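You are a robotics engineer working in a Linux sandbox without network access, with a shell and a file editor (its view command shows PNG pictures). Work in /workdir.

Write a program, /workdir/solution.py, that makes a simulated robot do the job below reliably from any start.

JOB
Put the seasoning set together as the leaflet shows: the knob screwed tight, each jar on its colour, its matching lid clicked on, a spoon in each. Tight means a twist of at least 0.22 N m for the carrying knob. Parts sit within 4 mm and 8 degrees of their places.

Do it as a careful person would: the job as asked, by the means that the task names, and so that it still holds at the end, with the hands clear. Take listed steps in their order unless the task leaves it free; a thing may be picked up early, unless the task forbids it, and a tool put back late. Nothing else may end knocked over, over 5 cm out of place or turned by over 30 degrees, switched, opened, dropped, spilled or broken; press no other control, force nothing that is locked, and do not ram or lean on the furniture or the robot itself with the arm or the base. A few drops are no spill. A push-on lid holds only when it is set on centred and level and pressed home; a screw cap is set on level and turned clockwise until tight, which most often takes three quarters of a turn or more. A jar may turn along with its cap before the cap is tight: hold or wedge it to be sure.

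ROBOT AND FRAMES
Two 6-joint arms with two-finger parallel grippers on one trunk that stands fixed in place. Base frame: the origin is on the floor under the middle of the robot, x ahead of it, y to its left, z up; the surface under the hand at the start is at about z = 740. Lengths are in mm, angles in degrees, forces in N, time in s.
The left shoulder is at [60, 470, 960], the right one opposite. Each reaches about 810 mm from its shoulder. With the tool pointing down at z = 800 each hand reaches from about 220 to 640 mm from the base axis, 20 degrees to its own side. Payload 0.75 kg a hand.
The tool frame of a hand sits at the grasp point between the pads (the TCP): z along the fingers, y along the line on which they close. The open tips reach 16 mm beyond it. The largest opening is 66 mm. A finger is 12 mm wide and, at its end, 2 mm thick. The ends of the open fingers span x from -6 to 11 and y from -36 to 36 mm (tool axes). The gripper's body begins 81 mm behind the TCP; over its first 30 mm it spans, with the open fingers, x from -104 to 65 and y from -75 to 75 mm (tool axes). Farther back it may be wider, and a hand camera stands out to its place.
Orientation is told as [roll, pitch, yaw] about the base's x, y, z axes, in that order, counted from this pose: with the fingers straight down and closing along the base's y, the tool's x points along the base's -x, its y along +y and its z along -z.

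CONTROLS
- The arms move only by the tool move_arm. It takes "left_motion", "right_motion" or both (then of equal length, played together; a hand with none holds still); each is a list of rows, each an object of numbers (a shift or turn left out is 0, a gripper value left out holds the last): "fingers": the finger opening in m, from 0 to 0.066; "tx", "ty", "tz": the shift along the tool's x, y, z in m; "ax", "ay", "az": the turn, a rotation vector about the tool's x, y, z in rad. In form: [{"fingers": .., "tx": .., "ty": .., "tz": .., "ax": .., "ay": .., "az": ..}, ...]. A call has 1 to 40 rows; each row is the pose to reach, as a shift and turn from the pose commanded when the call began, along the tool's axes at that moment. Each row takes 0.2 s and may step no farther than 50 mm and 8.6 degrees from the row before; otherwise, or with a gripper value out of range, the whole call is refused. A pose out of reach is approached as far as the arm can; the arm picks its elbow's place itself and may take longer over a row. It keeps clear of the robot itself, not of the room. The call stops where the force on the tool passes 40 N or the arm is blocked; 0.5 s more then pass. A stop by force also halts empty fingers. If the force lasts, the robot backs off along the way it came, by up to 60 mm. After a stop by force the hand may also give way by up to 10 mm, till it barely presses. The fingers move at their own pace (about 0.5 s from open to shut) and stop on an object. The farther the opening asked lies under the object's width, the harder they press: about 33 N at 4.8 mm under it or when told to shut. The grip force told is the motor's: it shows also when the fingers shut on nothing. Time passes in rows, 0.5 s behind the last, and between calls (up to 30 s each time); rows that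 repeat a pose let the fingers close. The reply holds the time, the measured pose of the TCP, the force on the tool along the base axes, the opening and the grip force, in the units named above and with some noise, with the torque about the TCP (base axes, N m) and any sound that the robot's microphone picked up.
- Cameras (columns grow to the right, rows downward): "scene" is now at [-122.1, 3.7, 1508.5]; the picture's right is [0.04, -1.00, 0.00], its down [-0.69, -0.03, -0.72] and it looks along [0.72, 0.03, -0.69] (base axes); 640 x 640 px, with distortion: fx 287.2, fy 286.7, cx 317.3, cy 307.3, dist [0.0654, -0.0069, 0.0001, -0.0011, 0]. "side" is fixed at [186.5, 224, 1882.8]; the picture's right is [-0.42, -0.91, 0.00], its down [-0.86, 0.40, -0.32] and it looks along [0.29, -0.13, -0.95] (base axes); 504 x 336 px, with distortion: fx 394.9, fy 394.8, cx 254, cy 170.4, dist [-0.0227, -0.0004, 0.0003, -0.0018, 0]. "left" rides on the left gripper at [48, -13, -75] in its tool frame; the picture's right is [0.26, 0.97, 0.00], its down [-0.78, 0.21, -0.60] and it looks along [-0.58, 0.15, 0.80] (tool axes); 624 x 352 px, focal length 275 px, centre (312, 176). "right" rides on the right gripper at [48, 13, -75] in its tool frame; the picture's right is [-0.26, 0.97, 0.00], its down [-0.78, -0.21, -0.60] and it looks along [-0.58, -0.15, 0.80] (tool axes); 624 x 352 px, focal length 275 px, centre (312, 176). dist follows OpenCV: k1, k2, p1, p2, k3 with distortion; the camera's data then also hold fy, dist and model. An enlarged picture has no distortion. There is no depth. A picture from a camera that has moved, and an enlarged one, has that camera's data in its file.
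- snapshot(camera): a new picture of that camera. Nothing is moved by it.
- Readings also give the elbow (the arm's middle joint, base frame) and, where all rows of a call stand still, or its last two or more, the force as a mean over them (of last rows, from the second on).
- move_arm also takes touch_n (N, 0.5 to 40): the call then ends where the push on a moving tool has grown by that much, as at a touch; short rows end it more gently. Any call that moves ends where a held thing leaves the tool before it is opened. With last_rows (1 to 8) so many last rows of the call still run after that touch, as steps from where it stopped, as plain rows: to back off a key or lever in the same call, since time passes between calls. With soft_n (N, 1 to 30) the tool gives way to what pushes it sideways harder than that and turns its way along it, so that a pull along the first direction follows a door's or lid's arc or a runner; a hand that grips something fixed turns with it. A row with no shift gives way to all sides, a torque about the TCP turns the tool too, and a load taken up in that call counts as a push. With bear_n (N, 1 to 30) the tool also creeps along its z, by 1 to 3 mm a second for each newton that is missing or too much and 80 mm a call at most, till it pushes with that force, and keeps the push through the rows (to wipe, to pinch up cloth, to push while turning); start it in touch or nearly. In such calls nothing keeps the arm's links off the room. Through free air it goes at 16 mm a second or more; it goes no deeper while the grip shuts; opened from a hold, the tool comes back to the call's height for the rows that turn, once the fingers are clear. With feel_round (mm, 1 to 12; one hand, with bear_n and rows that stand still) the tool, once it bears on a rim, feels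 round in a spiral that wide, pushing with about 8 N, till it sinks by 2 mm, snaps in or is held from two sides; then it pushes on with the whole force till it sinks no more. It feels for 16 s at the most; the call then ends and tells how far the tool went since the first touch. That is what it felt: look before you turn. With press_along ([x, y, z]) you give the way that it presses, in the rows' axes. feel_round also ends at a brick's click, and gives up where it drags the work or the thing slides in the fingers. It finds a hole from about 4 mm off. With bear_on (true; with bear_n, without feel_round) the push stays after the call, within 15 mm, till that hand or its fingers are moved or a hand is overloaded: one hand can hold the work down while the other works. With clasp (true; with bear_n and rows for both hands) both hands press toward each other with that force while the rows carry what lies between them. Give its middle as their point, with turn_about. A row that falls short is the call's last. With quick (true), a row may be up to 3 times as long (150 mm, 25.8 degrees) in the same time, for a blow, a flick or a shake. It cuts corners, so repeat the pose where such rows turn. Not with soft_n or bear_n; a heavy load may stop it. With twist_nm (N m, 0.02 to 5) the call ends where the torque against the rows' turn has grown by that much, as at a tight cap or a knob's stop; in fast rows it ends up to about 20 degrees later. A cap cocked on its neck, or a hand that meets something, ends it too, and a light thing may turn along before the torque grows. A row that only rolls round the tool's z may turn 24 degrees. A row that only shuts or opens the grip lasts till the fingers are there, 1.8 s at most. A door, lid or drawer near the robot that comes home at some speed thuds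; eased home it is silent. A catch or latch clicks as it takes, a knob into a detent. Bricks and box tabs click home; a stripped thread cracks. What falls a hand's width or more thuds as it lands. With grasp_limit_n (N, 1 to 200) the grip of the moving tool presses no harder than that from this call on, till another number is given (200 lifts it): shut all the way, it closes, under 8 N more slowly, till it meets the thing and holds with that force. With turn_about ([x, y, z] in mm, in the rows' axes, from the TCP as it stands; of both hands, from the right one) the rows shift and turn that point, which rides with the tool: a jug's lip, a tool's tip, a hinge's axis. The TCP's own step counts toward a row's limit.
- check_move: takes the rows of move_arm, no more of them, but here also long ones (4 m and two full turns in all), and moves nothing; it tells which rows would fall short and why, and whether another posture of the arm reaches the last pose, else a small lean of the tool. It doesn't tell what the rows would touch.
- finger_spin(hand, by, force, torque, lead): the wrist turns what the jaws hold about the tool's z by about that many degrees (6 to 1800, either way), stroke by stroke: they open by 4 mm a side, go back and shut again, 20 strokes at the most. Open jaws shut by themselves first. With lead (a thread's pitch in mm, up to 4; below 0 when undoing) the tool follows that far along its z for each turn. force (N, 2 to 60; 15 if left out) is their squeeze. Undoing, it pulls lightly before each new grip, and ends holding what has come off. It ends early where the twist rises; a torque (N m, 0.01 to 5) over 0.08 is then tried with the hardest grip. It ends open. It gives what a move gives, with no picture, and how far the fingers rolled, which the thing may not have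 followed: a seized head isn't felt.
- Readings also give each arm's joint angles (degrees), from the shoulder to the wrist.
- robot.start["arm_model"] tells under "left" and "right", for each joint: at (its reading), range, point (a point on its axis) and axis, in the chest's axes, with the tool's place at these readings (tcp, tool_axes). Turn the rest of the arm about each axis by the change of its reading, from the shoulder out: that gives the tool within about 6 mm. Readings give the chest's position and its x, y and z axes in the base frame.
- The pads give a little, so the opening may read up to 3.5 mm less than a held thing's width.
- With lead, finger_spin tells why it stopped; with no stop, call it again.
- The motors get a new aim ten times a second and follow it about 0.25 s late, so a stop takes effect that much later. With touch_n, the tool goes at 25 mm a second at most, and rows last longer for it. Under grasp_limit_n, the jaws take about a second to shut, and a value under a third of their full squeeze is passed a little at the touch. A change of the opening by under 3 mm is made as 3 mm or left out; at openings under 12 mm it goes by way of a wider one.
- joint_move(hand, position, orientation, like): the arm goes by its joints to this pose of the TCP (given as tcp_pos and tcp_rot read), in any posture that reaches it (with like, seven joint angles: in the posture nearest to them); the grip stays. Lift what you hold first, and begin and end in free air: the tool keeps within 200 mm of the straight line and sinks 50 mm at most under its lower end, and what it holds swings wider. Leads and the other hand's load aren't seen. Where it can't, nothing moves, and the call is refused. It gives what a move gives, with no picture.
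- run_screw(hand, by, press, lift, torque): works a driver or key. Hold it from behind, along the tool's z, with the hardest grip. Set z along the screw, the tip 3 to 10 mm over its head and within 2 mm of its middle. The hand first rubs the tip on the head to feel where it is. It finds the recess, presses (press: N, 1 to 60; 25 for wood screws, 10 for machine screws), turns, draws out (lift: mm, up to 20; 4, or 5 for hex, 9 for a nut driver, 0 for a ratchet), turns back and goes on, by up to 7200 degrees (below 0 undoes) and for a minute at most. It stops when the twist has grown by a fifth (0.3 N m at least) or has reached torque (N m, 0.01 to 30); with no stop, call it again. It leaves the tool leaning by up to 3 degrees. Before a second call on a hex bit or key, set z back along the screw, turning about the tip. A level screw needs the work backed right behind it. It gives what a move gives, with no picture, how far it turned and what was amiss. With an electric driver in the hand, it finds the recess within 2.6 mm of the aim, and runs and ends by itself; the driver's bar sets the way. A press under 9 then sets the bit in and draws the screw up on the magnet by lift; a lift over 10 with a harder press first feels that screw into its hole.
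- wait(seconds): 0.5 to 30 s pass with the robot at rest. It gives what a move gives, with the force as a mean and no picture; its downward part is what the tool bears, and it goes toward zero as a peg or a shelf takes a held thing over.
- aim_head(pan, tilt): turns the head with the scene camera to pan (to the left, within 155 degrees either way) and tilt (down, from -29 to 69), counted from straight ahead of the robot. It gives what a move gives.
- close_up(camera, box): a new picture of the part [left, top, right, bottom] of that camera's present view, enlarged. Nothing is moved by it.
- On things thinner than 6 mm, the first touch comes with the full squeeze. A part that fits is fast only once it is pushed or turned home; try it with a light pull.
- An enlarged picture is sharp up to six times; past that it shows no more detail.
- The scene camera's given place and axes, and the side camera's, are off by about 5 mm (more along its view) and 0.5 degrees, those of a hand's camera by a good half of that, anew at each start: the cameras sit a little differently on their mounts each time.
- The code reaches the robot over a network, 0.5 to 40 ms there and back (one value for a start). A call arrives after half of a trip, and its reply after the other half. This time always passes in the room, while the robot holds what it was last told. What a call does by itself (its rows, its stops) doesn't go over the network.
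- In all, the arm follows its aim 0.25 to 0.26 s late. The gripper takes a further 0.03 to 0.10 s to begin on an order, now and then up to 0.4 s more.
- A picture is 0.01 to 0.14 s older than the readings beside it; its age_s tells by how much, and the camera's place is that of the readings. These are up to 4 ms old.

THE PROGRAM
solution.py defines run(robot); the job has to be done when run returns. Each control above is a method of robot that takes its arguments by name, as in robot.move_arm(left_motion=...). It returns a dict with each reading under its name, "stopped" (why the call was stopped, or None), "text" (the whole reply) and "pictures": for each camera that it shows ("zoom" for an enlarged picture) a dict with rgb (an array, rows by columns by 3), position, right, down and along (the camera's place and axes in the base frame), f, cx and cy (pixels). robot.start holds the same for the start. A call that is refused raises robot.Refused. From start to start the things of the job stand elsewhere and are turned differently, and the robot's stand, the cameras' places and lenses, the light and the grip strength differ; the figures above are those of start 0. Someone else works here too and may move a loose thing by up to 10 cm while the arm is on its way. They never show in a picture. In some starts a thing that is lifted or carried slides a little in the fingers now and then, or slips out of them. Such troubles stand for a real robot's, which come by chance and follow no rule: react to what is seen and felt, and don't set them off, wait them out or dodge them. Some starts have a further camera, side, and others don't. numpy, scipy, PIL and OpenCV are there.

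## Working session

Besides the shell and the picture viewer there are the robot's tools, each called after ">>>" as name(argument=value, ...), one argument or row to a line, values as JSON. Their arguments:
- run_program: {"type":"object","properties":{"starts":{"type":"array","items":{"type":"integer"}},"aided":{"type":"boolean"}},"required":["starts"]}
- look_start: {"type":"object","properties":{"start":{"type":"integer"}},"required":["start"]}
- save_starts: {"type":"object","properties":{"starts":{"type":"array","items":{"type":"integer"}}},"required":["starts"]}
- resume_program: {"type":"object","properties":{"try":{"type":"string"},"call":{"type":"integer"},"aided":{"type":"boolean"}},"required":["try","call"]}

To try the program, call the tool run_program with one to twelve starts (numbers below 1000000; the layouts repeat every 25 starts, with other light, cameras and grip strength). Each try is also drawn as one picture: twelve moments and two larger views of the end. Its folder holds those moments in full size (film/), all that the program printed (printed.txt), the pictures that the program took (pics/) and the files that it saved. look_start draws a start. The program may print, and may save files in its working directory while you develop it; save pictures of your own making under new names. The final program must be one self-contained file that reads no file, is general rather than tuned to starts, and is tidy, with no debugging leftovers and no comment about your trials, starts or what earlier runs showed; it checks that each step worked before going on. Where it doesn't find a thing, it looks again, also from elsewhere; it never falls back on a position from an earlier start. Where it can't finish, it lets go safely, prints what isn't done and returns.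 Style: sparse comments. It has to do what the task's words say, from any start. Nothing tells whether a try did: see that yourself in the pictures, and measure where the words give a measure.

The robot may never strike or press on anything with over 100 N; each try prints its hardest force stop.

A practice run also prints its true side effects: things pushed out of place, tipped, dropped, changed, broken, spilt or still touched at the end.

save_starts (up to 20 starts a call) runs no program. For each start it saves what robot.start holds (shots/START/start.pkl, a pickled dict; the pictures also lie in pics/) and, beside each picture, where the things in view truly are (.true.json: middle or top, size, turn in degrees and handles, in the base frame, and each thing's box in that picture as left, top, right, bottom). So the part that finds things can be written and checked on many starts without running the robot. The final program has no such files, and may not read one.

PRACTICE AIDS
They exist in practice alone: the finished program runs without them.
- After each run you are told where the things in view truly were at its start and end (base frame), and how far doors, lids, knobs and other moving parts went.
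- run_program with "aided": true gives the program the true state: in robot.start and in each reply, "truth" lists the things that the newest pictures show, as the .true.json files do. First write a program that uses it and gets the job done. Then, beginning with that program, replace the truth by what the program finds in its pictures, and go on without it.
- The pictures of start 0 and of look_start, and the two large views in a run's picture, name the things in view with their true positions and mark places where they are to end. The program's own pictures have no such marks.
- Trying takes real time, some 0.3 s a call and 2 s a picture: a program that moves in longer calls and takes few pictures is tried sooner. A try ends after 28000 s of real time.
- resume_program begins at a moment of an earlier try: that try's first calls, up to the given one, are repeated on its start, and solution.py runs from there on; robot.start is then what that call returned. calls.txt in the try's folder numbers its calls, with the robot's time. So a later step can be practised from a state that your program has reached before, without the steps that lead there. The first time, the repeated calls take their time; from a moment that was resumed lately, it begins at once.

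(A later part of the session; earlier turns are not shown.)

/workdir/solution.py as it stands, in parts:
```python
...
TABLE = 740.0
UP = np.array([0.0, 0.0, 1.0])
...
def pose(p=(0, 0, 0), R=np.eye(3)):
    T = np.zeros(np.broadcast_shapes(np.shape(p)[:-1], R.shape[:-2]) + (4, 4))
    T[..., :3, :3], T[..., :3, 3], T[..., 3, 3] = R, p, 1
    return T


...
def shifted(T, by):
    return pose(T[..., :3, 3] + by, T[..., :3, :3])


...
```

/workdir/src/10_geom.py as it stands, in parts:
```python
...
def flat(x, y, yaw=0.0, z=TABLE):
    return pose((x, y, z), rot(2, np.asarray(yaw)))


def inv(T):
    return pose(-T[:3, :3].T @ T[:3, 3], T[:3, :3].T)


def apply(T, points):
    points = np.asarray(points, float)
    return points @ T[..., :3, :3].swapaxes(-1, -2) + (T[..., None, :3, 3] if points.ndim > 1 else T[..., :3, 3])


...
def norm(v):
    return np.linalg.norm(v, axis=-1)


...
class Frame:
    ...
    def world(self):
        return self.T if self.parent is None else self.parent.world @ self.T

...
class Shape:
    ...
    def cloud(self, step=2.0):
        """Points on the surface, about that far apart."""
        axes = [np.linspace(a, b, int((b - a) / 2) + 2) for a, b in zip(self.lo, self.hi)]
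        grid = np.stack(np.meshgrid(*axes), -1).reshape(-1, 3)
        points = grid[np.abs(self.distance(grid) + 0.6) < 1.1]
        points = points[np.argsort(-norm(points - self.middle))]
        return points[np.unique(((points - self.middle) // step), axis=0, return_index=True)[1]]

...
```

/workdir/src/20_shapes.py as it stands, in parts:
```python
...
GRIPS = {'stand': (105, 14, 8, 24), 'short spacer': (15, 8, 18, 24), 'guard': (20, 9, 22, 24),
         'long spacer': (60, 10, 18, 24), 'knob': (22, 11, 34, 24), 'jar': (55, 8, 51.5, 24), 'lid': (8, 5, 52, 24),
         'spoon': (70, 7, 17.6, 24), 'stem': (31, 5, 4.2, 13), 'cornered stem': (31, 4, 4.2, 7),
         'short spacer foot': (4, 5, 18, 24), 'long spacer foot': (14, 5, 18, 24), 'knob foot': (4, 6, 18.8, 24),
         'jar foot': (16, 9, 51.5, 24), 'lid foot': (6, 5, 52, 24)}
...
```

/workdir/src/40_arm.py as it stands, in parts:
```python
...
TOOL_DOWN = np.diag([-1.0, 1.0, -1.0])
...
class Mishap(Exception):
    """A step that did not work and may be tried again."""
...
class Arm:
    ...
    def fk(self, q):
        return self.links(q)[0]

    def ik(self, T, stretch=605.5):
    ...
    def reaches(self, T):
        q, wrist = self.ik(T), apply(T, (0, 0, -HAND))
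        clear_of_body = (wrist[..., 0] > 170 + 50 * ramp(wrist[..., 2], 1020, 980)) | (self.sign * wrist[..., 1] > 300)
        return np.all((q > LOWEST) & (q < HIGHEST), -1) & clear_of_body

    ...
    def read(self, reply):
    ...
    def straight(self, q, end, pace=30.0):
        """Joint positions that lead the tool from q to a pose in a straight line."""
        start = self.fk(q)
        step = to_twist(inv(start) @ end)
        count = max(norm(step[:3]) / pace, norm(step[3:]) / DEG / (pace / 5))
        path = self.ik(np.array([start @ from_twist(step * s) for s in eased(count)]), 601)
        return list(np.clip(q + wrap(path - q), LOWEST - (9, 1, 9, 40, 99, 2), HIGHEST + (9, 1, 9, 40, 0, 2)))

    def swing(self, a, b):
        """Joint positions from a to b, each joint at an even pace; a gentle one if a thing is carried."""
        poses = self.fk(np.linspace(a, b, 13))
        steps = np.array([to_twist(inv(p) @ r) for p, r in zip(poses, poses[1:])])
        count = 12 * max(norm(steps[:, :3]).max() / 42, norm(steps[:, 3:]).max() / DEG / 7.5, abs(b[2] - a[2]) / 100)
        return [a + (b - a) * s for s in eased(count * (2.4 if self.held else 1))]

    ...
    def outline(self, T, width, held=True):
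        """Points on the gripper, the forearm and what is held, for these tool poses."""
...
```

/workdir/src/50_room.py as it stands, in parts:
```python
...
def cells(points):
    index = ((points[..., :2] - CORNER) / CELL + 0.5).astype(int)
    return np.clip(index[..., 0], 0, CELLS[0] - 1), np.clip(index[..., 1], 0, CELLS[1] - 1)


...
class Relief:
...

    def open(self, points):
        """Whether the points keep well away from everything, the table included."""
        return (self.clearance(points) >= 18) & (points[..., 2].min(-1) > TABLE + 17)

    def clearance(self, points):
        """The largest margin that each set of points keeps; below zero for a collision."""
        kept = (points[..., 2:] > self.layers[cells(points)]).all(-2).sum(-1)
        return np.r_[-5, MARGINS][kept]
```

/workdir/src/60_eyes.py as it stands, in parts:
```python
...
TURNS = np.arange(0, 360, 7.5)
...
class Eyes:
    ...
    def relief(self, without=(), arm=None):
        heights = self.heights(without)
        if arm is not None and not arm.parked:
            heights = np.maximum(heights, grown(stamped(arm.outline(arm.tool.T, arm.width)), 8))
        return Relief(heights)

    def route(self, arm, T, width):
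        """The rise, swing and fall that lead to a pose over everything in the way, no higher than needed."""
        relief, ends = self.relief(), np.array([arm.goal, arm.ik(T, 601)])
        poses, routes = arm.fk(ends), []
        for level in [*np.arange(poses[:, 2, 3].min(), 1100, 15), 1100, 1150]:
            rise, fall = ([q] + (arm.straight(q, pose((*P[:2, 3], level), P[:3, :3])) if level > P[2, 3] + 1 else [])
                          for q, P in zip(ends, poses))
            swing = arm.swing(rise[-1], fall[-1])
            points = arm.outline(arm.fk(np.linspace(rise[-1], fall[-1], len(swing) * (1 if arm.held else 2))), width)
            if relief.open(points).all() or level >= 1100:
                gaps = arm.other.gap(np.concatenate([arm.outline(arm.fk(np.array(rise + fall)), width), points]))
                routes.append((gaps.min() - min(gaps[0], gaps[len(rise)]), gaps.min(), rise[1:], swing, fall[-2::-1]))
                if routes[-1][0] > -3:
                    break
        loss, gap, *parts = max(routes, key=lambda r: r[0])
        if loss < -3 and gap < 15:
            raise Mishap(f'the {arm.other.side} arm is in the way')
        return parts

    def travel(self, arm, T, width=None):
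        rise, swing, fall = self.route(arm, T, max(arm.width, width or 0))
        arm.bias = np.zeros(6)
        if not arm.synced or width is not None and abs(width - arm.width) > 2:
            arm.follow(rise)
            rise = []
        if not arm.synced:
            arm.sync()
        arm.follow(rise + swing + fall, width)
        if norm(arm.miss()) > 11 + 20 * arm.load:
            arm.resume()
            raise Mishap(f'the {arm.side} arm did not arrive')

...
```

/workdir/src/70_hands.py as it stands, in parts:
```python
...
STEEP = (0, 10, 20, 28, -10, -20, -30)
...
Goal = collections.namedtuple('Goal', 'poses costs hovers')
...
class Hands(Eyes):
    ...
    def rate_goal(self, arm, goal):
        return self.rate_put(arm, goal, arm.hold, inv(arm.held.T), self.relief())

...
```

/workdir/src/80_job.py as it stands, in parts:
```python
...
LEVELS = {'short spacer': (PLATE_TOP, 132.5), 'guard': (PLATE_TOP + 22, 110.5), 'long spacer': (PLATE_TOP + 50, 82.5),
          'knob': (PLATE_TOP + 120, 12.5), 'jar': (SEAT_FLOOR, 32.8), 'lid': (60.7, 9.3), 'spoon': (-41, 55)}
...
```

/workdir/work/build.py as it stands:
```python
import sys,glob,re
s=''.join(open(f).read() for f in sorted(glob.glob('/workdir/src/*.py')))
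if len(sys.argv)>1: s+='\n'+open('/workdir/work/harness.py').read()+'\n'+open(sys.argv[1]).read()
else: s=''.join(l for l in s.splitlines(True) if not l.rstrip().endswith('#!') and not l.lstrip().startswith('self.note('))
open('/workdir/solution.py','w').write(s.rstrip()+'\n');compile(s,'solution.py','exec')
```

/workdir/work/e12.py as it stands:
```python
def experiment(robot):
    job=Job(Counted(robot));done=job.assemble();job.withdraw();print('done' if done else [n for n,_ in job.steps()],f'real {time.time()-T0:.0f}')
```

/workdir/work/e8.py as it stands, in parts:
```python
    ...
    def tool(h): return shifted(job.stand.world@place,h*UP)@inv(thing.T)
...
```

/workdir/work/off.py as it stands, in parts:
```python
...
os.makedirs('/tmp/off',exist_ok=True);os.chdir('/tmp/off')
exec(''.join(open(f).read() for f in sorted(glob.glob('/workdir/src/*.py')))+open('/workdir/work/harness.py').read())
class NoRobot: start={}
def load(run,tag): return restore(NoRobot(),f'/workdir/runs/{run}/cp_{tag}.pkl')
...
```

```bash
cd /workdir; python3 - <<'EOF'
import sys; sys.path.insert(0,'/workdir/work'); from sub import *
sub('/workdir/src/40_arm.py','''    def swing(self, a, b):''','''    def climb(self, q, level):
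        """Joint positions that lead from q, itself included, straight up to that level."""
        T = self.fk(q)
        return [q] + (self.straight(q, shifted(T, (level - T[2, 3]) * UP)) if level > T[2, 3] + 1 else [])

    def swing(self, a, b):''')
sub('/workdir/src/50_room.py','''    def open(self, points):
        """Whether the points keep well away from everything, the table included."""
        return (self.clearance(points) >= 18) & (points[..., 2].min(-1) > TABLE + 17)
''','''    def headroom(self, points):
        """How far each set of points could sink and still keep well away from everything, the table included."""
        return (points[..., 2] - np.maximum(self.layers[..., -2][cells(points)], TABLE + 17)).min(-1)

    def open(self, points):
        return self.headroom(points) > 0
''')
p='/workdir/src/60_eyes.py'
sub(p,'''        relief, ends = self.relief(), np.array([arm.goal, arm.ik(T, 601)])
        poses, routes = arm.fk(ends), []
        for level in [*np.arange(poses[:, 2, 3].min(), 1100, 15), 1100, 1150]:
            rise, fall = ([q] + (arm.straight(q, pose((*P[:2, 3], level), P[:3, :3])) if level > P[2, 3] + 1 else [])
                          for q, P in zip(ends, poses))
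''','''        relief, ends, routes = self.relief(), np.array([arm.goal, arm.ik(T, 601)]), []
        for level in [*np.arange(arm.fk(ends)[:, 2, 3].min(), 1100, 15), 1100, 1150]:
            rise, fall = (arm.climb(q, level) for q in ends)
''')
sub(p,'''gaps.min(), rise[1:], swing, fall[-2::-1]))''','''gaps.min(), rise, swing, fall))''')
sub(p,'''        loss, gap, *parts = max(routes, key=lambda r: r[0])
''','''        loss, gap, rise, swing, fall = max(routes, key=lambda r: r[0])
''')
sub(p,'''            raise Mishap(f'the {arm.other.side} arm is in the way')
        return parts
''','''            raise Mishap(f'the {arm.other.side} arm is in the way')
        if arm.held and arm.other.parked:
            poses = self.skim(arm, arm.fk(np.array(rise[-1:] + swing)), arm.fk(ends)[:, 2, 3], relief)
            if arm.reaches(poses).all():
                rise, fall = (arm.climb(q, level) for q, level in zip(ends, poses[[0, -1], 2, 3]))
                swing = list(arm.ik(poses[1:]))
        return rise[1:], swing, fall[-2::-1]

    def skim(self, arm, poses, end_levels, relief):
        """Sinks each pose of a way as far as what is below allows, so that a carried thing cannot fall far."""
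        levels, rows = poses[:, 2, 3] - relief.headroom(arm.outline(poses, arm.width)) + 4, np.arange(len(poses))
        levels[[0, -1]] = np.maximum(levels[[0, -1]], end_levels)
        levels = (levels - 25 * np.maximum(np.abs(rows[:, None] - rows) - 1, 0)).max(1)
        return shifted(poses, np.outer(np.minimum(np.maximum(levels, end_levels.min()) - poses[:, 2, 3], 0), UP))
''')
EOF
grep -n "def route" -A45 src/60_eyes.py; python3 work/build.py; python3 work/lint.py; awk 'length>120' solution.py; cat work/off.py | head -40
```

```text
42:    def route(self, arm, T, width):
43-        """The rise, swing and fall that lead to a pose over everything in the way, no higher than needed."""
44-        relief, ends, routes = self.relief(), np.array([arm.goal, arm.ik(T, 601)]), []
45-        for level in [*np.arange(arm.fk(ends)[:, 2, 3].min(), 1100, 15), 1100, 1150]:
46-            rise, fall = (arm.climb(q, level) for q in ends)
47-            swing = arm.swing(rise[-1], fall[-1])
48-            points = arm.outline(arm.fk(np.linspace(rise[-1], fall[-1], len(swing) * (1 if arm.held else 2))), width)
49-            if relief.open(points).all() or level >= 1100:
50-                gaps = arm.other.gap(np.concatenate([arm.outline(arm.fk(np.array(rise + fall)), width), points]))
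51-                routes.append((gaps.min() - min(gaps[0], gaps[len(rise)]), gaps.min(), rise, swing, fall))
52-                if routes[-1][0] > -3:
53-                    break
54-        loss, gap, rise, swing, fall = max(routes, key=lambda r: r[0])
55-        if loss < -3 and gap < 15:
56-            raise Mishap(f'the {arm.other.side} arm is in the way')
57-        if arm.held and arm.other.parked:
58-            poses = self.skim(arm, arm.fk(np.array(rise[-1:] + swing)), arm.fk(ends)[:, 2, 3], relief)
59-            if arm.reaches(poses).all():
60-                rise, fall = (arm.climb(q, level) for q, level in zip(ends, poses[[0, -1], 2, 3]))
61-                swing = list(arm.ik(poses[1:]))
62-        return rise[1:], swing, fall[-2::-1]
63-
64-    def skim(self, arm, poses, end_levels, relief):
65-        """Sinks each pose of a way as far as what is below allows, so that a carried thing cannot fall far."""
66-        levels, rows = poses[:, 2, 3] - relief.headroom(arm.outline(poses, arm.width)) + 4, np.arange(len(poses))
67-        levels[[0, -1]] = np.maximum(levels[[0, -1]], end_levels)
68-        levels = (levels - 25 * np.maximum(np.abs(rows[:, None] - rows) - 1, 0)).max(1)
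69-        return shifted(poses, np.outer(np.minimum(np.maximum(levels, end_levels.min()) - poses[:, 2, 3], 0), UP))
70-
71-    def travel(self, arm, T, width=None):
72-        rise, swing, fall = self.route(arm, T, max(arm.width, width or 0))
73-        arm.bias = np.zeros(6)
74-        if not arm.synced or width is not None and abs(width - arm.width) > 2:
75-            arm.follow(rise)
76-            rise = []
77-        if not arm.synced:
78-            arm.sync()
79-        arm.follow(rise + swing + fall, width)
80-        if norm(arm.miss()) > 11 + 20 * arm.load:
81-            arm.resume()
82-            raise Mishap(f'the {arm.side} arm did not arrive')
83-
84-    def park(self, *arms):
85-        for arm in sorted(arms, key=lambda a: -a.tool.pos[2]):
86-            if not arm.parked:
87-                self.travel(arm, pose((300, 560 * arm.sign, 1040), TOOL_DOWN), None if arm.held else WIDE)
undefined sink {'play'}
import glob,os
os.makedirs('/tmp/off',exist_ok=True);os.chdir('/tmp/off')
exec(''.join(open(f).read() for f in sorted(glob.glob('/workdir/src/*.py')))+open('/workdir/work/harness.py').read())
class NoRobot: start={}
def load(run,tag): return restore(NoRobot(),f'/workdir/runs/{run}/cp_{tag}.pkl')
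def save(n,im): cv2.imwrite(n,im[...,::-1])
exec(open('/workdir/work/fall.py').read().split("def patch")[1].join(['def patch','']))
def picture(run,n):
    f=[f for f in glob.glob(f'/workdir/runs/{run}/pics/{n:03d}_*.json') if 'true' not in f][0]
    D=json.load(open(f));D['rgb']=cv2.imread([x for x in glob.glob(f[:-4]+'*') if not x.endswith('json')][0])[...,::-1];D['name']=f.split('_')[-1][:-5];return D
def hand_view(job,run,n):
    D=picture(run,n);arm=job.left if D['name']=='left' else job.right
    arm.locate(camera_pose(D)@inv(arm.mount));return arm.view_from(arm.tool.T,D)
def head_view(job,run,n):
    return View(mosaic([picture(run,n+k) for k in range(len(job.tiles))]),job.head,[TRUNK])

def _locate(self,reading):
    self.q = self.ik(reading, 605.9) + self.offset;self.tool.T = self.fk(self.q)
Arm.locate=_locate
def pic_no(run,n):
    calls=[int(l.split()[0]) for l in open(f'/workdir/runs/{run}/calls.txt') if l.split()[-1] in('snapshot','close_up')]
    nums=sorted(int(os.path.basename(f)[:-4].split('_')[0]) for f in glob.glob(f'/workdir/runs/{run}/pics/*.png'))
    nums=[k for k in nums if k>0]
    return nums[max(i for i,c in enumerate(calls) if c<=n)]
def picture(run,n):
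    f=[f for f in glob.glob(f'/workdir/runs/{run}/pics/{n:03d}_*.json') if 'true' not in f][0]
    D=json.load(open(f));D['rgb']=cv2.imread([x for x in glob.glob(f[:-4]+'*') if not x.endswith('json')][0])[...,::-1];D['name']=f.split('_')[-1][:-5];return D
```

```bash
cd /workdir; cat > /tmp/x.py <<'EOF'
exec(open('/workdir/work/off.py').read())
import time
for run,tag,name in (('063_start132','red_jar','red jar'),('063_start129','blue_jar','blue jar'),('063_start129','green_lid','green lid'),('063_start130','knob','knob'),('063_start130','long_spacer','long spacer')):
    try: job=load(run,tag)
    except Exception as e: print(run,tag,e); continue
    arm=job.right; thing=job.parts[name]; job.left.parked=True
    job.left.q=job.left.goal=job.left.ik(pose((300,560,1040),TOOL_DOWN)); job.left.tool.T=job.left.fk(job.left.q)
    level,entry=LEVELS[thing.kind]
    carrier=job.parts[thing.colour+' jar'] if thing.kind=='lid' else job.stand
    spot=job.seats[thing.colour] if thing.kind=='jar' else (0,0)
    poses=carrier.world@flat(*spot,TURNS,level)
    goal=Goal(poses,np.zeros(len(poses)),shifted(poses,(entry+28)*UP))
    plan=job.plan(thing,goal,[arm],{thing.kind:STEEP})
    if not plan: print('no plan');continue
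    T=shifted(thing.world@plan.grasp,25*UP)
    arm.q=arm.goal=arm.ik(T);arm.tool.T=T;thing.T=inv(plan.grasp);thing.parent=arm.tool;arm.held=thing;arm.hold=plan.grip;arm.width=GRIPS[plan.grip][2]
    cost=job.rate_goal(arm,goal);E=goal.hovers[np.argmin(cost)]@inv(thing.T)
    for parked in (False,True):
        job.left.parked=parked;t=time.time()
        r,s,f=job.route(arm,E,arm.width)
        P=arm.fk(np.array(r+s+f))
        print(run,name,parked,len(r),len(s),len(f),round(time.time()-t,2),[int(apply(p@thing.T,thing.shape.cloud(7.0))[:,2].min()-TABLE) for p in P])
        print('   clearance',job.relief().clearance(arm.outline(P,arm.width)).tolist(), 'end err',norm((P[-1]-E)[:3,3]).round(2))
EOF
python3 /tmp/x.py
```

```text
063_start132 red jar False 4 4 2 0.06 [50, 70, 90, 98, 98, 98, 98, 98, 88, 73]
   clearance [2, 8, 12, 18, 18, 18, 18, 18, 12, 12] end err 0.0
063_start132 red jar True 3 4 2 0.05 [56, 86, 98, 98, 98, 97, 95, 87, 73]
   clearance [4, 12, 18, 18, 18, 18, 18, 12, 12] end err 0.0
063_start129 blue jar False 6 2 5 0.07 [54, 84, 114, 144, 174, 186, 186, 186, 175, 146, 118, 89, 72]
   clearance [12, 12, 12, 12, 12, 18, 18, 18, 12, 12, 12, 12, 12] end err 0.0
063_start129 blue jar True 6 2 5 0.06 [54, 83, 113, 142, 171, 183, 183, 183, 172, 144, 116, 89, 72]
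   clearance [12, 12, 12, 12, 12, 18, 18, 18, 12, 12, 12, 12, 12] end err 0.0
063_start129 green lid False 4 9 4 0.06 [113, 143, 173, 185, 185, 185, 185, 186, 186, 186, 185, 185, 185, 175, 149, 123, 108]
   clearance [18, 18, 18, 18, 18, 18, 18, 18, 18, 18, 18, 18, 18, 12, 12, 12, 12] end err 0.0
063_start129 green lid True 4 9 4 0.05 [112, 140, 168, 179, 179, 179, 179, 179, 179, 179, 179, 179, 179, 170, 146, 122, 108]
   clearance [18, 18, 18, 18, 18, 18, 18, 18, 18, 18, 18, 18, 18, 12, 12, 12, 12] end err 0.0
063_start130 knob False 2 2 0 0.05 [171, 177, 177, 177]
   clearance [26, 26, 26, 26] end err 0.0
063_start130 knob True 2 2 0 0.03 [165, 168, 177, 177]
   clearance [18, 18, 26, 26] end err 0.0
063_start130 long spacer False 4 26 0 0.06 [107, 132, 157, 167, 168, 168, 168, 169, 169, 170, 170, 171, 171, 171, 172, 172, 173, 173, 174, 174, 174, 175, 175, 176, 176, 176, 177, 177, 178, 178]
   clearance [0, 0, 8, 18, 18, 18, 18, 18, 18, 18, 18, 18, 26, 26, 26, 26, 26, 26, 26, 26, 26, 26, 26, 26, 26, 26, 26, 26, 26, 26] end err 0.0
063_start130 long spacer True 4 26 0 0.07 [107, 132, 157, 167, 168, 168, 168, 168, 168, 168, 168, 168, 168, 168, 168, 168, 168, 168, 168, 168, 168, 168, 168, 168, 168, 168, 168, 168, 178, 178]
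   clearance [0, 0, 8, 18, 18, 18, 18, 18, 18, 18, 18, 18, 18, 18, 18, 18, 18, 18, 18, 18, 18, 18, 18, 18, 18, 18, 18, 18, 26, 26] end err 0.0
```

```bash
cd /workdir; sed -i "s/^for run,tag,name in .*/for run,tag,name in (('063_start132','knob','red jar'),('063_start129','green_jar','blue jar'),('063_start129','knob','red jar'),('063_start128','red_jar','yellow jar'),('063_start129','yellow_lid','green lid'),('063_start130','long_spacer','knob'),('063_start130','guard','long spacer')):/" /tmp/x.py; python3 /tmp/x.py
```

```text
063_start132 red jar False 7 63 5 0.17 [40, 68, 95, 123, 150, 178, 189, 189, 190, 191, 192, 193, 194, 194, 195, 196, 196, 197, 198, 198, 199, 199, 200, 200, 201, 201, 201, 202, 202, 202, 202, 203, 203, 203, 203, 203, 203, 203, 203, 203, 203, 203, 203, 202, 202, 202, 202, 201, 201, 201, 200, 200, 200, 199, 199, 198, 198, 197, 196, 196, 195, 195, 194, 193, 192, 192, 191, 190, 189, 189, 177, 148, 119, 91, 73]
   clearance [26, 26, 26, 26, 26, 26, 26, 26, 26, 26, 26, 26, 26, 26, 26, 26, 26, 26, 26, 26, 26, 26, 26, 26, 26, 26, 26, 26, 26, 26, 26, 26, 26, 26, 26, 26, 26, 26, 26, 26, 26, 26, 26, 26, 26, 26, 26, 26, 26, 26, 26, 26, 26, 26, 26, 26, 26, 26, 26, 26, 26, 26, 26, 26, 26, 26, 26, 26, 18, 18, 12, 12, 12, 12, 12] end err 0.0
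063_start132 red jar True 0 63 5 0.13 [24, 24, 24, 24, 24, 24, 24, 24, 24, 31, 32, 32, 32, 32, 32, 32, 32, 54, 54, 54, 32, 32, 32, 32, 32, 31, 24, 24, 24, 24, 24, 24, 38, 63, 63, 63, 63, 63, 63, 63, 63, 63, 63, 63, 63, 63, 63, 63, 63, 63, 63, 63, 63, 63, 63, 63, 84, 109, 134, 159, 184, 184, 184, 173, 145, 117, 90, 73]
   clearance [26, 26, 26, 26, 26, 26, 26, 18, 18, 18, 18, 18, 18, 18, 18, 18, 18, 18, 18, 18, 18, 18, 18, 18, 18, 18, 18, 26, 26, 26, 26, 26, 26, 18, 18, 18, 18, 18, 18, 18, 18, 18, 18, 18, 18, 18, 18, 18, 18, 18, 18, 18, 18, 18, 18, 18, 18, 18, 18, 18, 18, 18, 18, 12, 12, 12, 12, 12] end err 0.0
063_start129 blue jar False 7 29 5 0.11 [39, 67, 94, 122, 149, 177, 188, 188, 187, 187, 187, 187, 187, 187, 187, 187, 187, 187, 186, 186, 186, 186, 186, 186, 186, 187, 187, 187, 187, 187, 187, 187, 187, 187, 188, 188, 176, 147, 118, 89, 72]
   clearance [26, 26, 26, 26, 26, 26, 26, 26, 26, 26, 26, 26, 26, 26, 26, 26, 26, 26, 26, 26, 26, 26, 26, 26, 26, 26, 26, 18, 18, 18, 18, 18, 18, 18, 18, 18, 12, 12, 12, 12, 12] end err 0.0
063_start129 blue jar True 0 29 5 0.11 [23, 22, 22, 22, 22, 22, 21, 34, 59, 71, 96, 97, 97, 98, 102, 127, 152, 177, 183, 184, 185, 185, 185, 185, 186, 186, 186, 186, 183, 172, 144, 116, 89, 72]
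   clearance [26, 26, 26, 26, 26, 26, 26, 26, 26, 26, 18, 18, 18, 18, 26, 26, 26, 18, 18, 18, 18, 18, 18, 18, 18, 18, 18, 18, 18, 12, 12, 12, 12, 12] end err 0.0
063_start129 red jar False 7 24 5 0.09 [38, 66, 93, 121, 148, 176, 187, 188, 190, 192, 194, 196, 197, 198, 199, 200, 200, 201, 201, 201, 201, 200, 199, 198, 197, 196, 194, 193, 190, 188, 187, 176, 147, 118, 89, 72]
   clearance [26, 26, 26, 26, 26, 26, 26, 26, 26, 26, 26, 26, 26, 26, 26, 26, 26, 26, 26, 26, 26, 26, 26, 26, 26, 26, 26, 26, 26, 18, 18, 12, 12, 12, 12, 12] end err 0.0
063_start129 red jar True 0 24 5 0.11 [22, 22, 22, 22, 22, 22, 22, 22, 37, 62, 86, 111, 136, 161, 186, 186, 186, 186, 187, 187, 187, 187, 187, 187, 175, 147, 118, 89, 72]
   clearance [26, 26, 26, 26, 18, 18, 18, 26, 26, 18, 26, 26, 26, 26, 26, 18, 18, 18, 18, 18, 18, 18, 18, 18, 12, 12, 12, 12, 12] end err 0.0
063_start128 yellow jar False 7 23 5 0.1 [40, 68, 95, 123, 150, 178, 189, 191, 193, 196, 199, 201, 203, 204, 205, 207, 207, 208, 208, 208, 207, 206, 205, 203, 201, 199, 197, 194, 190, 189, 177, 149, 120, 91, 73]
   clearance [26, 26, 26, 26, 26, 26, 26, 26, 26, 26, 26, 26, 26, 26, 26, 26, 26, 26, 26, 26, 26, 26, 26, 26, 26, 26, 26, 26, 18, 18, 12, 12, 12, 12, 12] end err 0.0
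063_start128 yellow jar True 2 23 5 0.09 [41, 52, 77, 80, 83, 83, 83, 81, 80, 78, 74, 72, 47, 24, 24, 39, 64, 84, 109, 134, 159, 184, 184, 184, 184, 173, 145, 118, 90, 73]
   clearance [26, 26, 26, 18, 18, 18, 18, 18, 18, 18, 18, 26, 26, 26, 26, 26, 18, 26, 26, 26, 26, 18, 18, 18, 18, 12, 12, 12, 12, 12] end err 0.0
063_start129 green lid False 7 28 4 0.1 [39, 67, 94, 122, 149, 177, 188, 187, 185, 183, 182, 180, 179, 178, 177, 176, 176, 175, 175, 175, 175, 175, 175, 175, 176, 177, 177, 178, 179, 181, 182, 184, 185, 187, 188, 177, 151, 124, 109]
   clearance [26, 26, 26, 26, 26, 26, 26, 26, 26, 26, 26, 26, 26, 26, 26, 26, 26, 26, 26, 26, 26, 26, 26, 26, 26, 26, 26, 26, 26, 26, 26, 26, 26, 18, 18, 12, 12, 12, 12] end err 0.0
063_start129 green lid True 0 28 4 0.1 [22, 22, 22, 21, 21, 21, 21, 21, 21, 21, 35, 59, 60, 60, 65, 90, 98, 98, 98, 99, 99, 99, 99, 107, 133, 158, 184, 184, 174, 149, 124, 109]
   clearance [26, 26, 26, 26, 26, 26, 26, 26, 26, 18, 18, 18, 18, 18, 18, 18, 18, 18, 18, 18, 18, 18, 18, 26, 26, 18, 18, 18, 12, 12, 12, 12] end err 0.0
063_start130 knob False 3 23 0 0.05 [33, 48, 54, 57, 62, 67, 72, 77, 82, 87, 93, 98, 104, 110, 115, 121, 127, 133, 139, 145, 151, 157, 163, 169, 175, 178]
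   clearance [26, 26, 26, 26, 26, 18, 18, 18, 26, 26, 26, 26, 26, 26, 26, 26, 26, 26, 26, 26, 26, 26, 18, 18, 26, 26] end err 0.0
063_start130 knob True 0 23 0 0.05 [24, 30, 55, 59, 59, 59, 51, 45, 32, 32, 24, 29, 51, 64, 64, 82, 107, 132, 157, 163, 168, 175, 178]
   clearance [26, 26, 18, 18, 18, 18, 18, 26, 18, 18, 26, 18, 18, 26, 18, 26, 26, 26, 26, 18, 18, 26, 26] end err 0.0
063_start130 long spacer False 4 13 0 0.07 [39, 64, 89, 99, 103, 111, 118, 124, 131, 138, 144, 150, 157, 163, 168, 174, 176]
   clearance [26, 26, 26, 26, 26, 26, 26, 26, 26, 26, 26, 26, 26, 18, 18, 26, 26] end err 0.0
063_start130 long spacer True 0 13 0 0.06 [24, 37, 62, 62, 62, 67, 92, 117, 142, 163, 167, 174, 176]
   clearance [26, 26, 18, 18, 18, 26, 26, 26, 26, 18, 18, 26, 26] end err 0.0
```

```bash
cd /workdir; python3 - <<'EOF'
import sys; sys.path.insert(0,'/workdir/work'); from sub import *
p='/workdir/src/60_eyes.py'
sub(p,'''        return shifted(poses, np.outer(np.minimum(np.maximum(levels, end_levels.min()) - poses[:, 2, 3], 0), UP))
''','''        levels = np.minimum(np.maximum.accumulate(levels), np.maximum.accumulate(levels[::-1])[::-1])
        return shifted(poses, np.outer(np.minimum(levels - poses[:, 2, 3], 0), UP))
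''')
sub(p,'''"""Sinks each pose of a way as far as what is below allows, so that a carried thing cannot fall far."""''','''"""Sinks a way to rise no sooner and fall no later than it must, so that a carried thing cannot drop far."""''')
EOF
python3 /tmp/x.py | grep -v False | grep -v clearance; python3 work/build.py; python3 work/lint.py; awk 'length>120' solution.py; python3 work/build.py work/e12.py
```

```text
063_start132 red jar True 0 63 5 0.15 [24, 24, 24, 24, 24, 24, 24, 24, 24, 31, 32, 32, 32, 32, 32, 32, 32, 54, 54, 54, 54, 54, 54, 54, 54, 54, 54, 54, 54, 54, 54, 54, 54, 63, 63, 63, 63, 63, 63, 63, 63, 63, 63, 63, 63, 63, 63, 63, 63, 63, 63, 63, 63, 63, 63, 63, 84, 109, 134, 159, 184, 184, 184, 173, 145, 117, 90, 73]
063_start129 blue jar True 0 29 5 0.12 [23, 22, 22, 22, 22, 22, 21, 34, 59, 71, 96, 97, 97, 98, 102, 127, 152, 177, 183, 184, 185, 185, 185, 185, 186, 186, 186, 186, 183, 172, 144, 116, 89, 72]
063_start129 red jar True 0 24 5 0.11 [22, 22, 22, 22, 22, 22, 22, 22, 37, 62, 86, 111, 136, 161, 186, 186, 186, 186, 187, 187, 187, 187, 187, 187, 175, 147, 118, 89, 72]
063_start128 yellow jar True 2 23 5 0.09 [41, 52, 77, 80, 83, 83, 83, 83, 84, 84, 84, 84, 84, 84, 84, 84, 84, 84, 109, 134, 159, 184, 184, 184, 184, 173, 145, 118, 90, 73]
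063_start129 green lid True 0 28 4 0.1 [22, 22, 22, 21, 21, 21, 21, 21, 21, 21, 35, 59, 60, 60, 65, 90, 98, 98, 98, 99, 99, 99, 100, 107, 133, 158, 184, 184, 174, 149, 124, 109]
063_start130 knob True 0 23 0 0.06 [24, 30, 55, 59, 59, 59, 59, 59, 59, 59, 59, 59, 59, 64, 64, 82, 107, 132, 157, 163, 168, 175, 178]
063_start130 long spacer True 0 13 0 0.06 [24, 37, 62, 62, 62, 67, 92, 117, 142, 163, 167, 174, 176]
undefined sink {'play'}
```

>>> run_program(
  starts=[132,133,134,135,136,137],
  aided=true,
)

```text
start 132: the program ran to its end; ended at 1295 s after 770 calls; force stops 0; side effects: none; picture: runs/064_start132/film.png
truly, at the start (base frame, mm): seasoning stand base middle [541.0, -167.0, 815.0], turned 179.0 degrees; short spacer middle [417.0, 76.0, 751.0], turned -129.0 degrees; jar guard middle [537.0, 108.0, 754.0], turned -90.0 degrees; long spacer middle [293.0, 235.0, 775.0], turned 143.0 degrees; red spoon jar middle [437.0, -425.0, 775.0], turned 81.0 degrees; stopper spoon middle [294.0, 154.0, 755.0], turned -158.0 degrees; yellow spoon jar middle [339.0, -345.0, 775.0], turned 81.0 degrees; stopper spoon middle [352.0, 260.0, 755.0], turned 150.0 degrees; green spoon jar middle [548.0, -344.0, 775.0], turned -166.0 degrees; stopper spoon middle [392.0, 369.0, 756.0], turned -20.0 degrees; blue spoon jar middle [679.0, -149.0, 775.0], turned 116.0 degrees; stopper spoon middle [680.0, 160.0, 755.0], turned 26.0 degrees; carrying knob middle [392.0, -96.0, 756.0], turned 154.0 degrees; red jar lid middle [399.0, -223.0, 747.0], turned -47.0 degrees; yellow jar lid middle [425.0, -318.0, 747.0], turned -41.0 degrees; green jar lid middle [657.0, -329.0, 747.0], turned -171.0 degrees
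truly, at the end (base frame, mm): seasoning stand base middle [389.0, -100.0, 815.0], turned -165.0 degrees; short spacer middle [389.0, -100.0, 769.0], turned -121.0 degrees; jar guard middle [390.0, -100.0, 794.0], turned -75.0 degrees; long spacer middle [389.0, -100.0, 843.0], turned -91.0 degrees; red spoon jar middle [421.0, -46.0, 788.0], turned -17.0 degrees; stopper spoon middle [361.0, -153.0, 813.0], turned -64.0 degrees; yellow spoon jar middle [336.0, -70.0, 788.0], turned 42.0 degrees; stopper spoon middle [336.0, -70.0, 813.0], turned 5.0 degrees; green spoon jar middle [360.0, -152.0, 788.0], turned -139.0 degrees; stopper spoon middle [421.0, -46.0, 813.0], turned 123.0 degrees; blue spoon jar middle [442.0, -129.0, 788.0], turned 109.0 degrees; stopper spoon middle [443.0, -130.0, 813.0], turned -21.0 degrees; carrying knob middle [389.0, -100.0, 894.0], turned 119.0 degrees; red jar lid middle [421.0, -46.0, 821.0], turned 9.0 degrees; yellow jar lid middle [336.0, -70.0, 821.0], turned 72.0 degrees; green jar lid middle [360.0, -152.0, 821.0], turned -76.0 degrees
Trouble with moving the stand: the red lid is not where it was.
  [59] done real 1305

start 133: the program ran to its end; ended at 1286 s after 772 calls; force stops 0; side effects: none; picture: runs/064_start133/film.png
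truly, at the start (base frame, mm): seasoning stand base middle [534.0, -43.0, 815.0], turned -93.0 degrees; short spacer middle [307.0, 229.0, 751.0], turned 87.0 degrees; jar guard middle [493.0, 160.0, 754.0], turned -84.0 degrees; long spacer middle [327.0, -95.0, 775.0], turned -121.0 degrees; red spoon jar middle [352.0, -322.0, 775.0], turned -100.0 degrees; stopper spoon middle [618.0, 94.0, 756.0], turned -117.0 degrees; yellow spoon jar middle [598.0, -397.0, 775.0], turned -88.0 degrees; stopper spoon middle [633.0, 416.0, 755.0], turned 143.0 degrees; green spoon jar middle [670.0, -188.0, 775.0], turned -72.0 degrees; stopper spoon middle [497.0, 395.0, 756.0], turned 92.0 degrees; blue spoon jar middle [451.0, -325.0, 775.0], turned -145.0 degrees; stopper spoon middle [584.0, 288.0, 755.0], turned 152.0 degrees; carrying knob middle [375.0, 12.0, 756.0], turned 130.0 degrees; red jar lid middle [617.0, -307.0, 747.0], turned 122.0 degrees; yellow jar lid middle [415.0, -442.0, 747.0], turned 117.0 degrees; green jar lid middle [572.0, -202.0, 747.0], turned 130.0 degrees
truly, at the end (base frame, mm): seasoning stand base middle [400.0, -104.0, 815.0], turned -89.0 degrees; short spacer middle [400.0, -104.0, 769.0], turned -2.0 degrees; jar guard middle [400.0, -104.0, 794.0], turned -179.0 degrees; long spacer middle [400.0, -104.0, 843.0], turned -108.0 degrees; red spoon jar middle [355.0, -62.0, 788.0], turned -151.0 degrees; stopper spoon middle [443.0, -59.0, 813.0], turned -25.0 degrees; yellow spoon jar middle [359.0, -147.0, 788.0], turned -50.0 degrees; stopper spoon middle [445.0, -145.0, 813.0], turned -20.0 degrees; green spoon jar middle [444.0, -145.0, 788.0], turned -9.0 degrees; stopper spoon middle [355.0, -62.0, 813.0], turned 131.0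 degrees; blue spoon jar middle [443.0, -59.0, 788.0], turned 32.0 degrees; stopper spoon middle [359.0, -147.0, 813.0], turned -14.0 degrees; carrying knob middle [400.0, -104.0, 894.0], turned 85.0 degrees; red jar lid middle [355.0, -62.0, 821.0], turned 49.0 degrees; yellow jar lid middle [359.0, -147.0, 821.0], turned -82.0 degrees; green jar lid middle [444.0, -145.0, 821.0], turned 129.0 degrees
Trouble with yellow jar: the yellow jar is not in the hand.
  [397] done real 1231

start 134: the program ran to its end; ended at 2493 s after 699 calls; force stops 0; side effects: none; picture: runs/064_start134/film.png
truly, at the start (base frame, mm): seasoning stand base middle [629.0, -101.0, 815.0], turned 100.0 degrees; short spacer middle [714.0, 218.0, 751.0], turned 146.0 degrees; jar guard middle [490.0, 129.0, 754.0], turned -179.0 degrees; long spacer middle [492.0, -26.0, 775.0], turned 62.0 degrees; red spoon jar middle [589.0, -426.0, 775.0], turned -19.0 degrees; stopper spoon middle [352.0, 357.0, 755.0], turned -155.0 degrees; yellow spoon jar middle [403.0, -72.0, 775.0], turned 20.0 degrees; green spoon jar middle [568.0, -312.0, 775.0], turned 104.0 degrees; stopper spoon middle [297.0, 151.0, 755.0], turned 21.0 degrees; blue spoon jar middle [418.0, -187.0, 775.0], turned -91.0 degrees; stopper spoon middle [730.0, 367.0, 755.0], turned 141.0 degrees; carrying knob middle [352.0, 269.0, 756.0], turned -29.0 degrees; red jar lid middle [398.0, -455.0, 747.0], turned -102.0 degrees; yellow jar lid middle [498.0, -474.0, 747.0], turned 53.0 degrees; green jar lid middle [335.0, -194.0, 747.0], turned -85.0 degrees; blue jar lid middle [432.0, -338.0, 747.0], turned 19.0 degrees
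truly, at the end (base frame, mm): seasoning stand base middle [400.0, -113.0, 815.0], turned -175.0 degrees; short spacer middle [400.0, -114.0, 769.0], turned -3.0 degrees; jar guard middle [399.0, -113.0, 794.0], turned 95.0 degrees; long spacer middle [399.0, -114.0, 843.0], turned 63.0 degrees; red spoon jar middle [589.0, -426.0, 775.0], turned -19.0 degrees; stopper spoon middle [352.0, 357.0, 755.0], turned -155.0 degrees; yellow spoon jar middle [345.0, -383.0, 775.0], turned -10.0 degrees; green spoon jar middle [568.0, -312.0, 775.0], turned 104.0 degrees; stopper spoon middle [297.0, 151.0, 755.0], turned 21.0 degrees; blue spoon jar middle [515.0, -382.0, 775.0], turned -121.0 degrees; stopper spoon middle [730.0, 367.0, 755.0], turned 141.0 degrees; carrying knob middle [443.0, 250.0, 756.0], turned -27.0 degrees; red jar lid middle [398.0, -455.0, 747.0], turned -102.0 degrees; yellow jar lid middle [498.0, -474.0, 747.0], turned 53.0 degrees; green jar lid middle [354.0, -288.0, 747.0], turned -100.0 degrees; blue jar lid middle [432.0, -338.0, 747.0], turned 19.0 degrees
Trouble with knob: the knob is not where it was.
  [256] Trouble with knob: the knob is nowhere to be seen.
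  [305] Trouble with knob: the knob is not where it seemed to be.
  [359] Trouble with knob: the knob is nowhere to be seen.
  [408] Trouble with knob: the knob is nowhere to be seen.
  [455] Trouble with knob: the knob is nowhere to be seen.
  [505] Trouble with knob: the knob is nowhere to be seen.
  [552] Trouble with knob: the knob is nowhere to be seen.
  [602] Trouble with knob: the knob is nowhere to be seen.
  [649] Trouble with knob: the knob is nowhere to be seen.
['knob', 'red jar', 'yellow jar', 'green jar', 'blue jar', 'red lid', 'yellow lid', 'green lid', 'blue lid', 'spoon in the red jar', 'spoon in the yellow jar', 'spoon in the green jar', 'spoon in the blue jar'] real 3119

start 135: the program ran to its end; ended at 1303 s after 783 calls; force stops 0; side effects: none; picture: runs/064_start135/film.png
truly, at the start (base frame, mm): seasoning stand base middle [547.0, -180.0, 815.0], turned 175.0 degrees; short spacer middle [361.0, 280.0, 751.0], turned 54.0 degrees; jar guard middle [470.0, 128.0, 754.0], turned -90.0 degrees; long spacer middle [411.0, -139.0, 775.0], turned 100.0 degrees; red spoon jar middle [507.0, -350.0, 775.0], turned -21.0 degrees; stopper spoon middle [349.0, 214.0, 756.0], turned -48.0 degrees; yellow spoon jar middle [379.0, -212.0, 775.0], turned 148.0 degrees; stopper spoon middle [338.0, 115.0, 755.0], turned 145.0 degrees; green spoon jar middle [308.0, -317.0, 775.0], turned 34.0 degrees; stopper spoon middle [593.0, 334.0, 755.0], turned 108.0 degrees; blue spoon jar middle [601.0, -417.0, 775.0], turned 155.0 degrees; stopper spoon middle [635.0, 47.0, 756.0], turned 177.0 degrees; carrying knob middle [368.0, -51.0, 756.0], turned 2.0 degrees; red jar lid middle [290.0, -478.0, 747.0], turned -85.0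 degrees; yellow jar lid middle [680.0, -337.0, 747.0], turned -174.0 degrees; green jar lid middle [493.0, -430.0, 747.0], turned 81.0 degrees
truly, at the end (base frame, mm): seasoning stand base middle [378.0, -109.0, 815.0], turned -126.0 degrees; short spacer middle [378.0, -108.0, 769.0], turned 35.0 degrees; jar guard middle [377.0, -109.0, 794.0], turned -126.0 degrees; long spacer middle [377.0, -108.0, 843.0], turned 122.0 degrees; red spoon jar middle [368.0, -48.0, 788.0], turned -88.0 degrees; stopper spoon middle [367.0, -48.0, 813.0], turned -24.0 degrees; yellow spoon jar middle [318.0, -118.0, 788.0], turned 150.0 degrees; stopper spoon middle [317.0, -118.0, 813.0], turned -94.0 degrees; green spoon jar middle [388.0, -169.0, 788.0], turned 74.0 degrees; stopper spoon middle [388.0, -169.0, 813.0], turned 28.0 degrees; blue spoon jar middle [438.0, -98.0, 788.0], turned -54.0 degrees; stopper spoon middle [438.0, -98.0, 813.0], turned -83.0 degrees; carrying knob middle [378.0, -109.0, 894.0], turned 30.0 degrees; red jar lid middle [368.0, -48.0, 821.0], turned -158.0 degrees; yellow jar lid middle [318.0, -118.0, 821.0], turned -128.0 degrees; green jar lid middle [388.0, -169.0, 821.0], turned -164.0 degrees
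done real 1309

start 136: the program ran to its end; ended at 1293 s after 777 calls; force stops 0; side effects: none; picture: runs/064_start136/film.png
truly, at the start (base frame, mm): seasoning stand base middle [508.0, 53.0, 815.0], turned 91.0 degrees; short spacer middle [280.0, -44.0, 751.0], turned 5.0 degrees; jar guard middle [536.0, 287.0, 754.0], turned -109.0 degrees; long spacer middle [263.0, 283.0, 775.0], turned 161.0 degrees; red spoon jar middle [628.0, -103.0, 775.0], turned 161.0 degrees; stopper spoon middle [339.0, 363.0, 756.0], turned -85.0 degrees; yellow spoon jar middle [586.0, -192.0, 775.0], turned -55.0 degrees; stopper spoon middle [574.0, 549.0, 755.0], turned -102.0 degrees; green spoon jar middle [398.0, -296.0, 775.0], turned -103.0 degrees; stopper spoon middle [281.0, 418.0, 755.0], turned -3.0 degrees; blue spoon jar middle [443.0, -176.0, 775.0], turned -88.0 degrees; stopper spoon middle [372.0, 264.0, 755.0], turned 166.0 degrees; carrying knob middle [357.0, 145.0, 756.0], turned 85.0 degrees; red jar lid middle [351.0, -8.0, 747.0], turned 78.0 degrees; yellow jar lid middle [321.0, -144.0, 747.0], turned -72.0 degrees; green jar lid middle [420.0, -379.0, 747.0], turned -74.0 degrees
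truly, at the end (base frame, mm): seasoning stand base middle [380.0, -107.0, 815.0], turned 141.0 degrees; short spacer middle [380.0, -107.0, 769.0], turned -71.0 degrees; jar guard middle [380.0, -107.0, 794.0], turned 141.0 degrees; long spacer middle [380.0, -107.0, 843.0], turned 116.0 degrees; red spoon jar middle [440.0, -100.0, 788.0], turned -96.0 degrees; stopper spoon middle [372.0, -46.0, 813.0], turned -31.0 degrees; yellow spoon jar middle [372.0, -46.0, 788.0], turned -124.0 degrees; stopper spoon middle [386.0, -166.0, 813.0], turned -28.0 degrees; green spoon jar middle [318.0, -113.0, 788.0], turned -96.0 degrees; stopper spoon middle [440.0, -99.0, 813.0], turned -34.0 degrees; blue spoon jar middle [386.0, -166.0, 788.0], turned -52.0 degrees; stopper spoon middle [318.0, -112.0, 813.0], turned -79.0 degrees; carrying knob middle [380.0, -107.0, 894.0], turned 92.0 degrees; red jar lid middle [440.0, -100.0, 821.0], turned 16.0 degrees; yellow jar lid middle [372.0, -46.0, 821.0], turned 24.0 degrees; green jar lid middle [318.0, -113.0, 821.0], turned 30.0 degrees
done real 1239

start 137: the program ran to its end; ended at 1981 s after 1057 calls; force stops 0; side effects: none; picture: runs/064_start137/film.png
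truly, at the start (base frame, mm): seasoning stand base middle [567.0, -78.0, 815.0], turned -100.0 degrees; short spacer middle [358.0, 165.0, 748.0], turned 89.0 degrees; jar guard middle [493.0, 126.0, 754.0], turned -89.0 degrees; long spacer middle [638.0, 137.0, 775.0], turned -12.0 degrees; red spoon jar middle [346.0, -216.0, 775.0], turned -58.0 degrees; stopper spoon middle [593.0, 307.0, 756.0], turned -169.0 degrees; yellow spoon jar middle [522.0, -224.0, 775.0], turned 111.0 degrees; stopper spoon middle [307.0, 233.0, 755.0], turned 35.0 degrees; green spoon jar middle [444.0, -328.0, 775.0], turned 65.0 degrees; stopper spoon middle [415.0, 322.0, 756.0], turned 90.0 degrees; blue spoon jar middle [628.0, -287.0, 775.0], turned -151.0 degrees; stopper spoon middle [325.0, 344.0, 755.0], turned 62.0 degrees; carrying knob middle [395.0, -114.0, 756.0], turned -171.0 degrees; red jar lid middle [472.0, -491.0, 747.0], turned 0.0 degrees; yellow jar lid middle [252.0, -97.0, 747.0], turned -61.0 degrees; green jar lid middle [532.0, -399.0, 747.0], turned -80.0 degrees
truly, at the end (base frame, mm): seasoning stand base middle [372.0, -107.0, 815.0], turned -128.0 degrees; jar guard middle [372.0, -106.0, 794.0], turned -127.0 degrees; long spacer middle [372.0, -107.0, 843.0], turned -57.0 degrees; red spoon jar middle [364.0, -45.0, 788.0], turned -149.0 degrees; stopper spoon middle [434.0, -99.0, 813.0], turned -56.0 degrees; yellow spoon jar middle [313.0, -115.0, 788.0], turned 126.0 degrees; stopper spoon middle [313.0, -116.0, 813.0], turned 27.0 degrees; green spoon jar middle [381.0, -166.0, 788.0], turned 110.0 degrees; stopper spoon middle [381.0, -167.0, 813.0], turned 24.0 degrees; blue spoon jar middle [434.0, -98.0, 788.0], turned -25.0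 degrees; stopper spoon middle [364.0, -46.0, 813.0], turned 79.0 degrees; carrying knob middle [372.0, -107.0, 894.0], turned -171.0 degrees; red jar lid middle [364.0, -45.0, 821.0], turned 127.0 degrees; yellow jar lid middle [313.0, -115.0, 821.0], turned -68.0 degrees; green jar lid middle [381.0, -166.0, 821.0], turned -42.0 degrees; blue jar lid middle [434.0, -98.0, 821.0], turned 116.0 degrees
Trouble with short spacer: the short spacer is not where it seemed to be.
  [209] Trouble with short spacer: the short spacer is not where it seemed to be.
  [266] Trouble with short spacer: the short spacer is not where it seemed to be.
  [323] Trouble with short spacer: the short spacer is not where it seemed to be.
  [346] Trouble with short spacer: the short spacer is not where it was.
  [383] Trouble with short spacer: the short spacer is not where it was.
  [400] done real 2078
```

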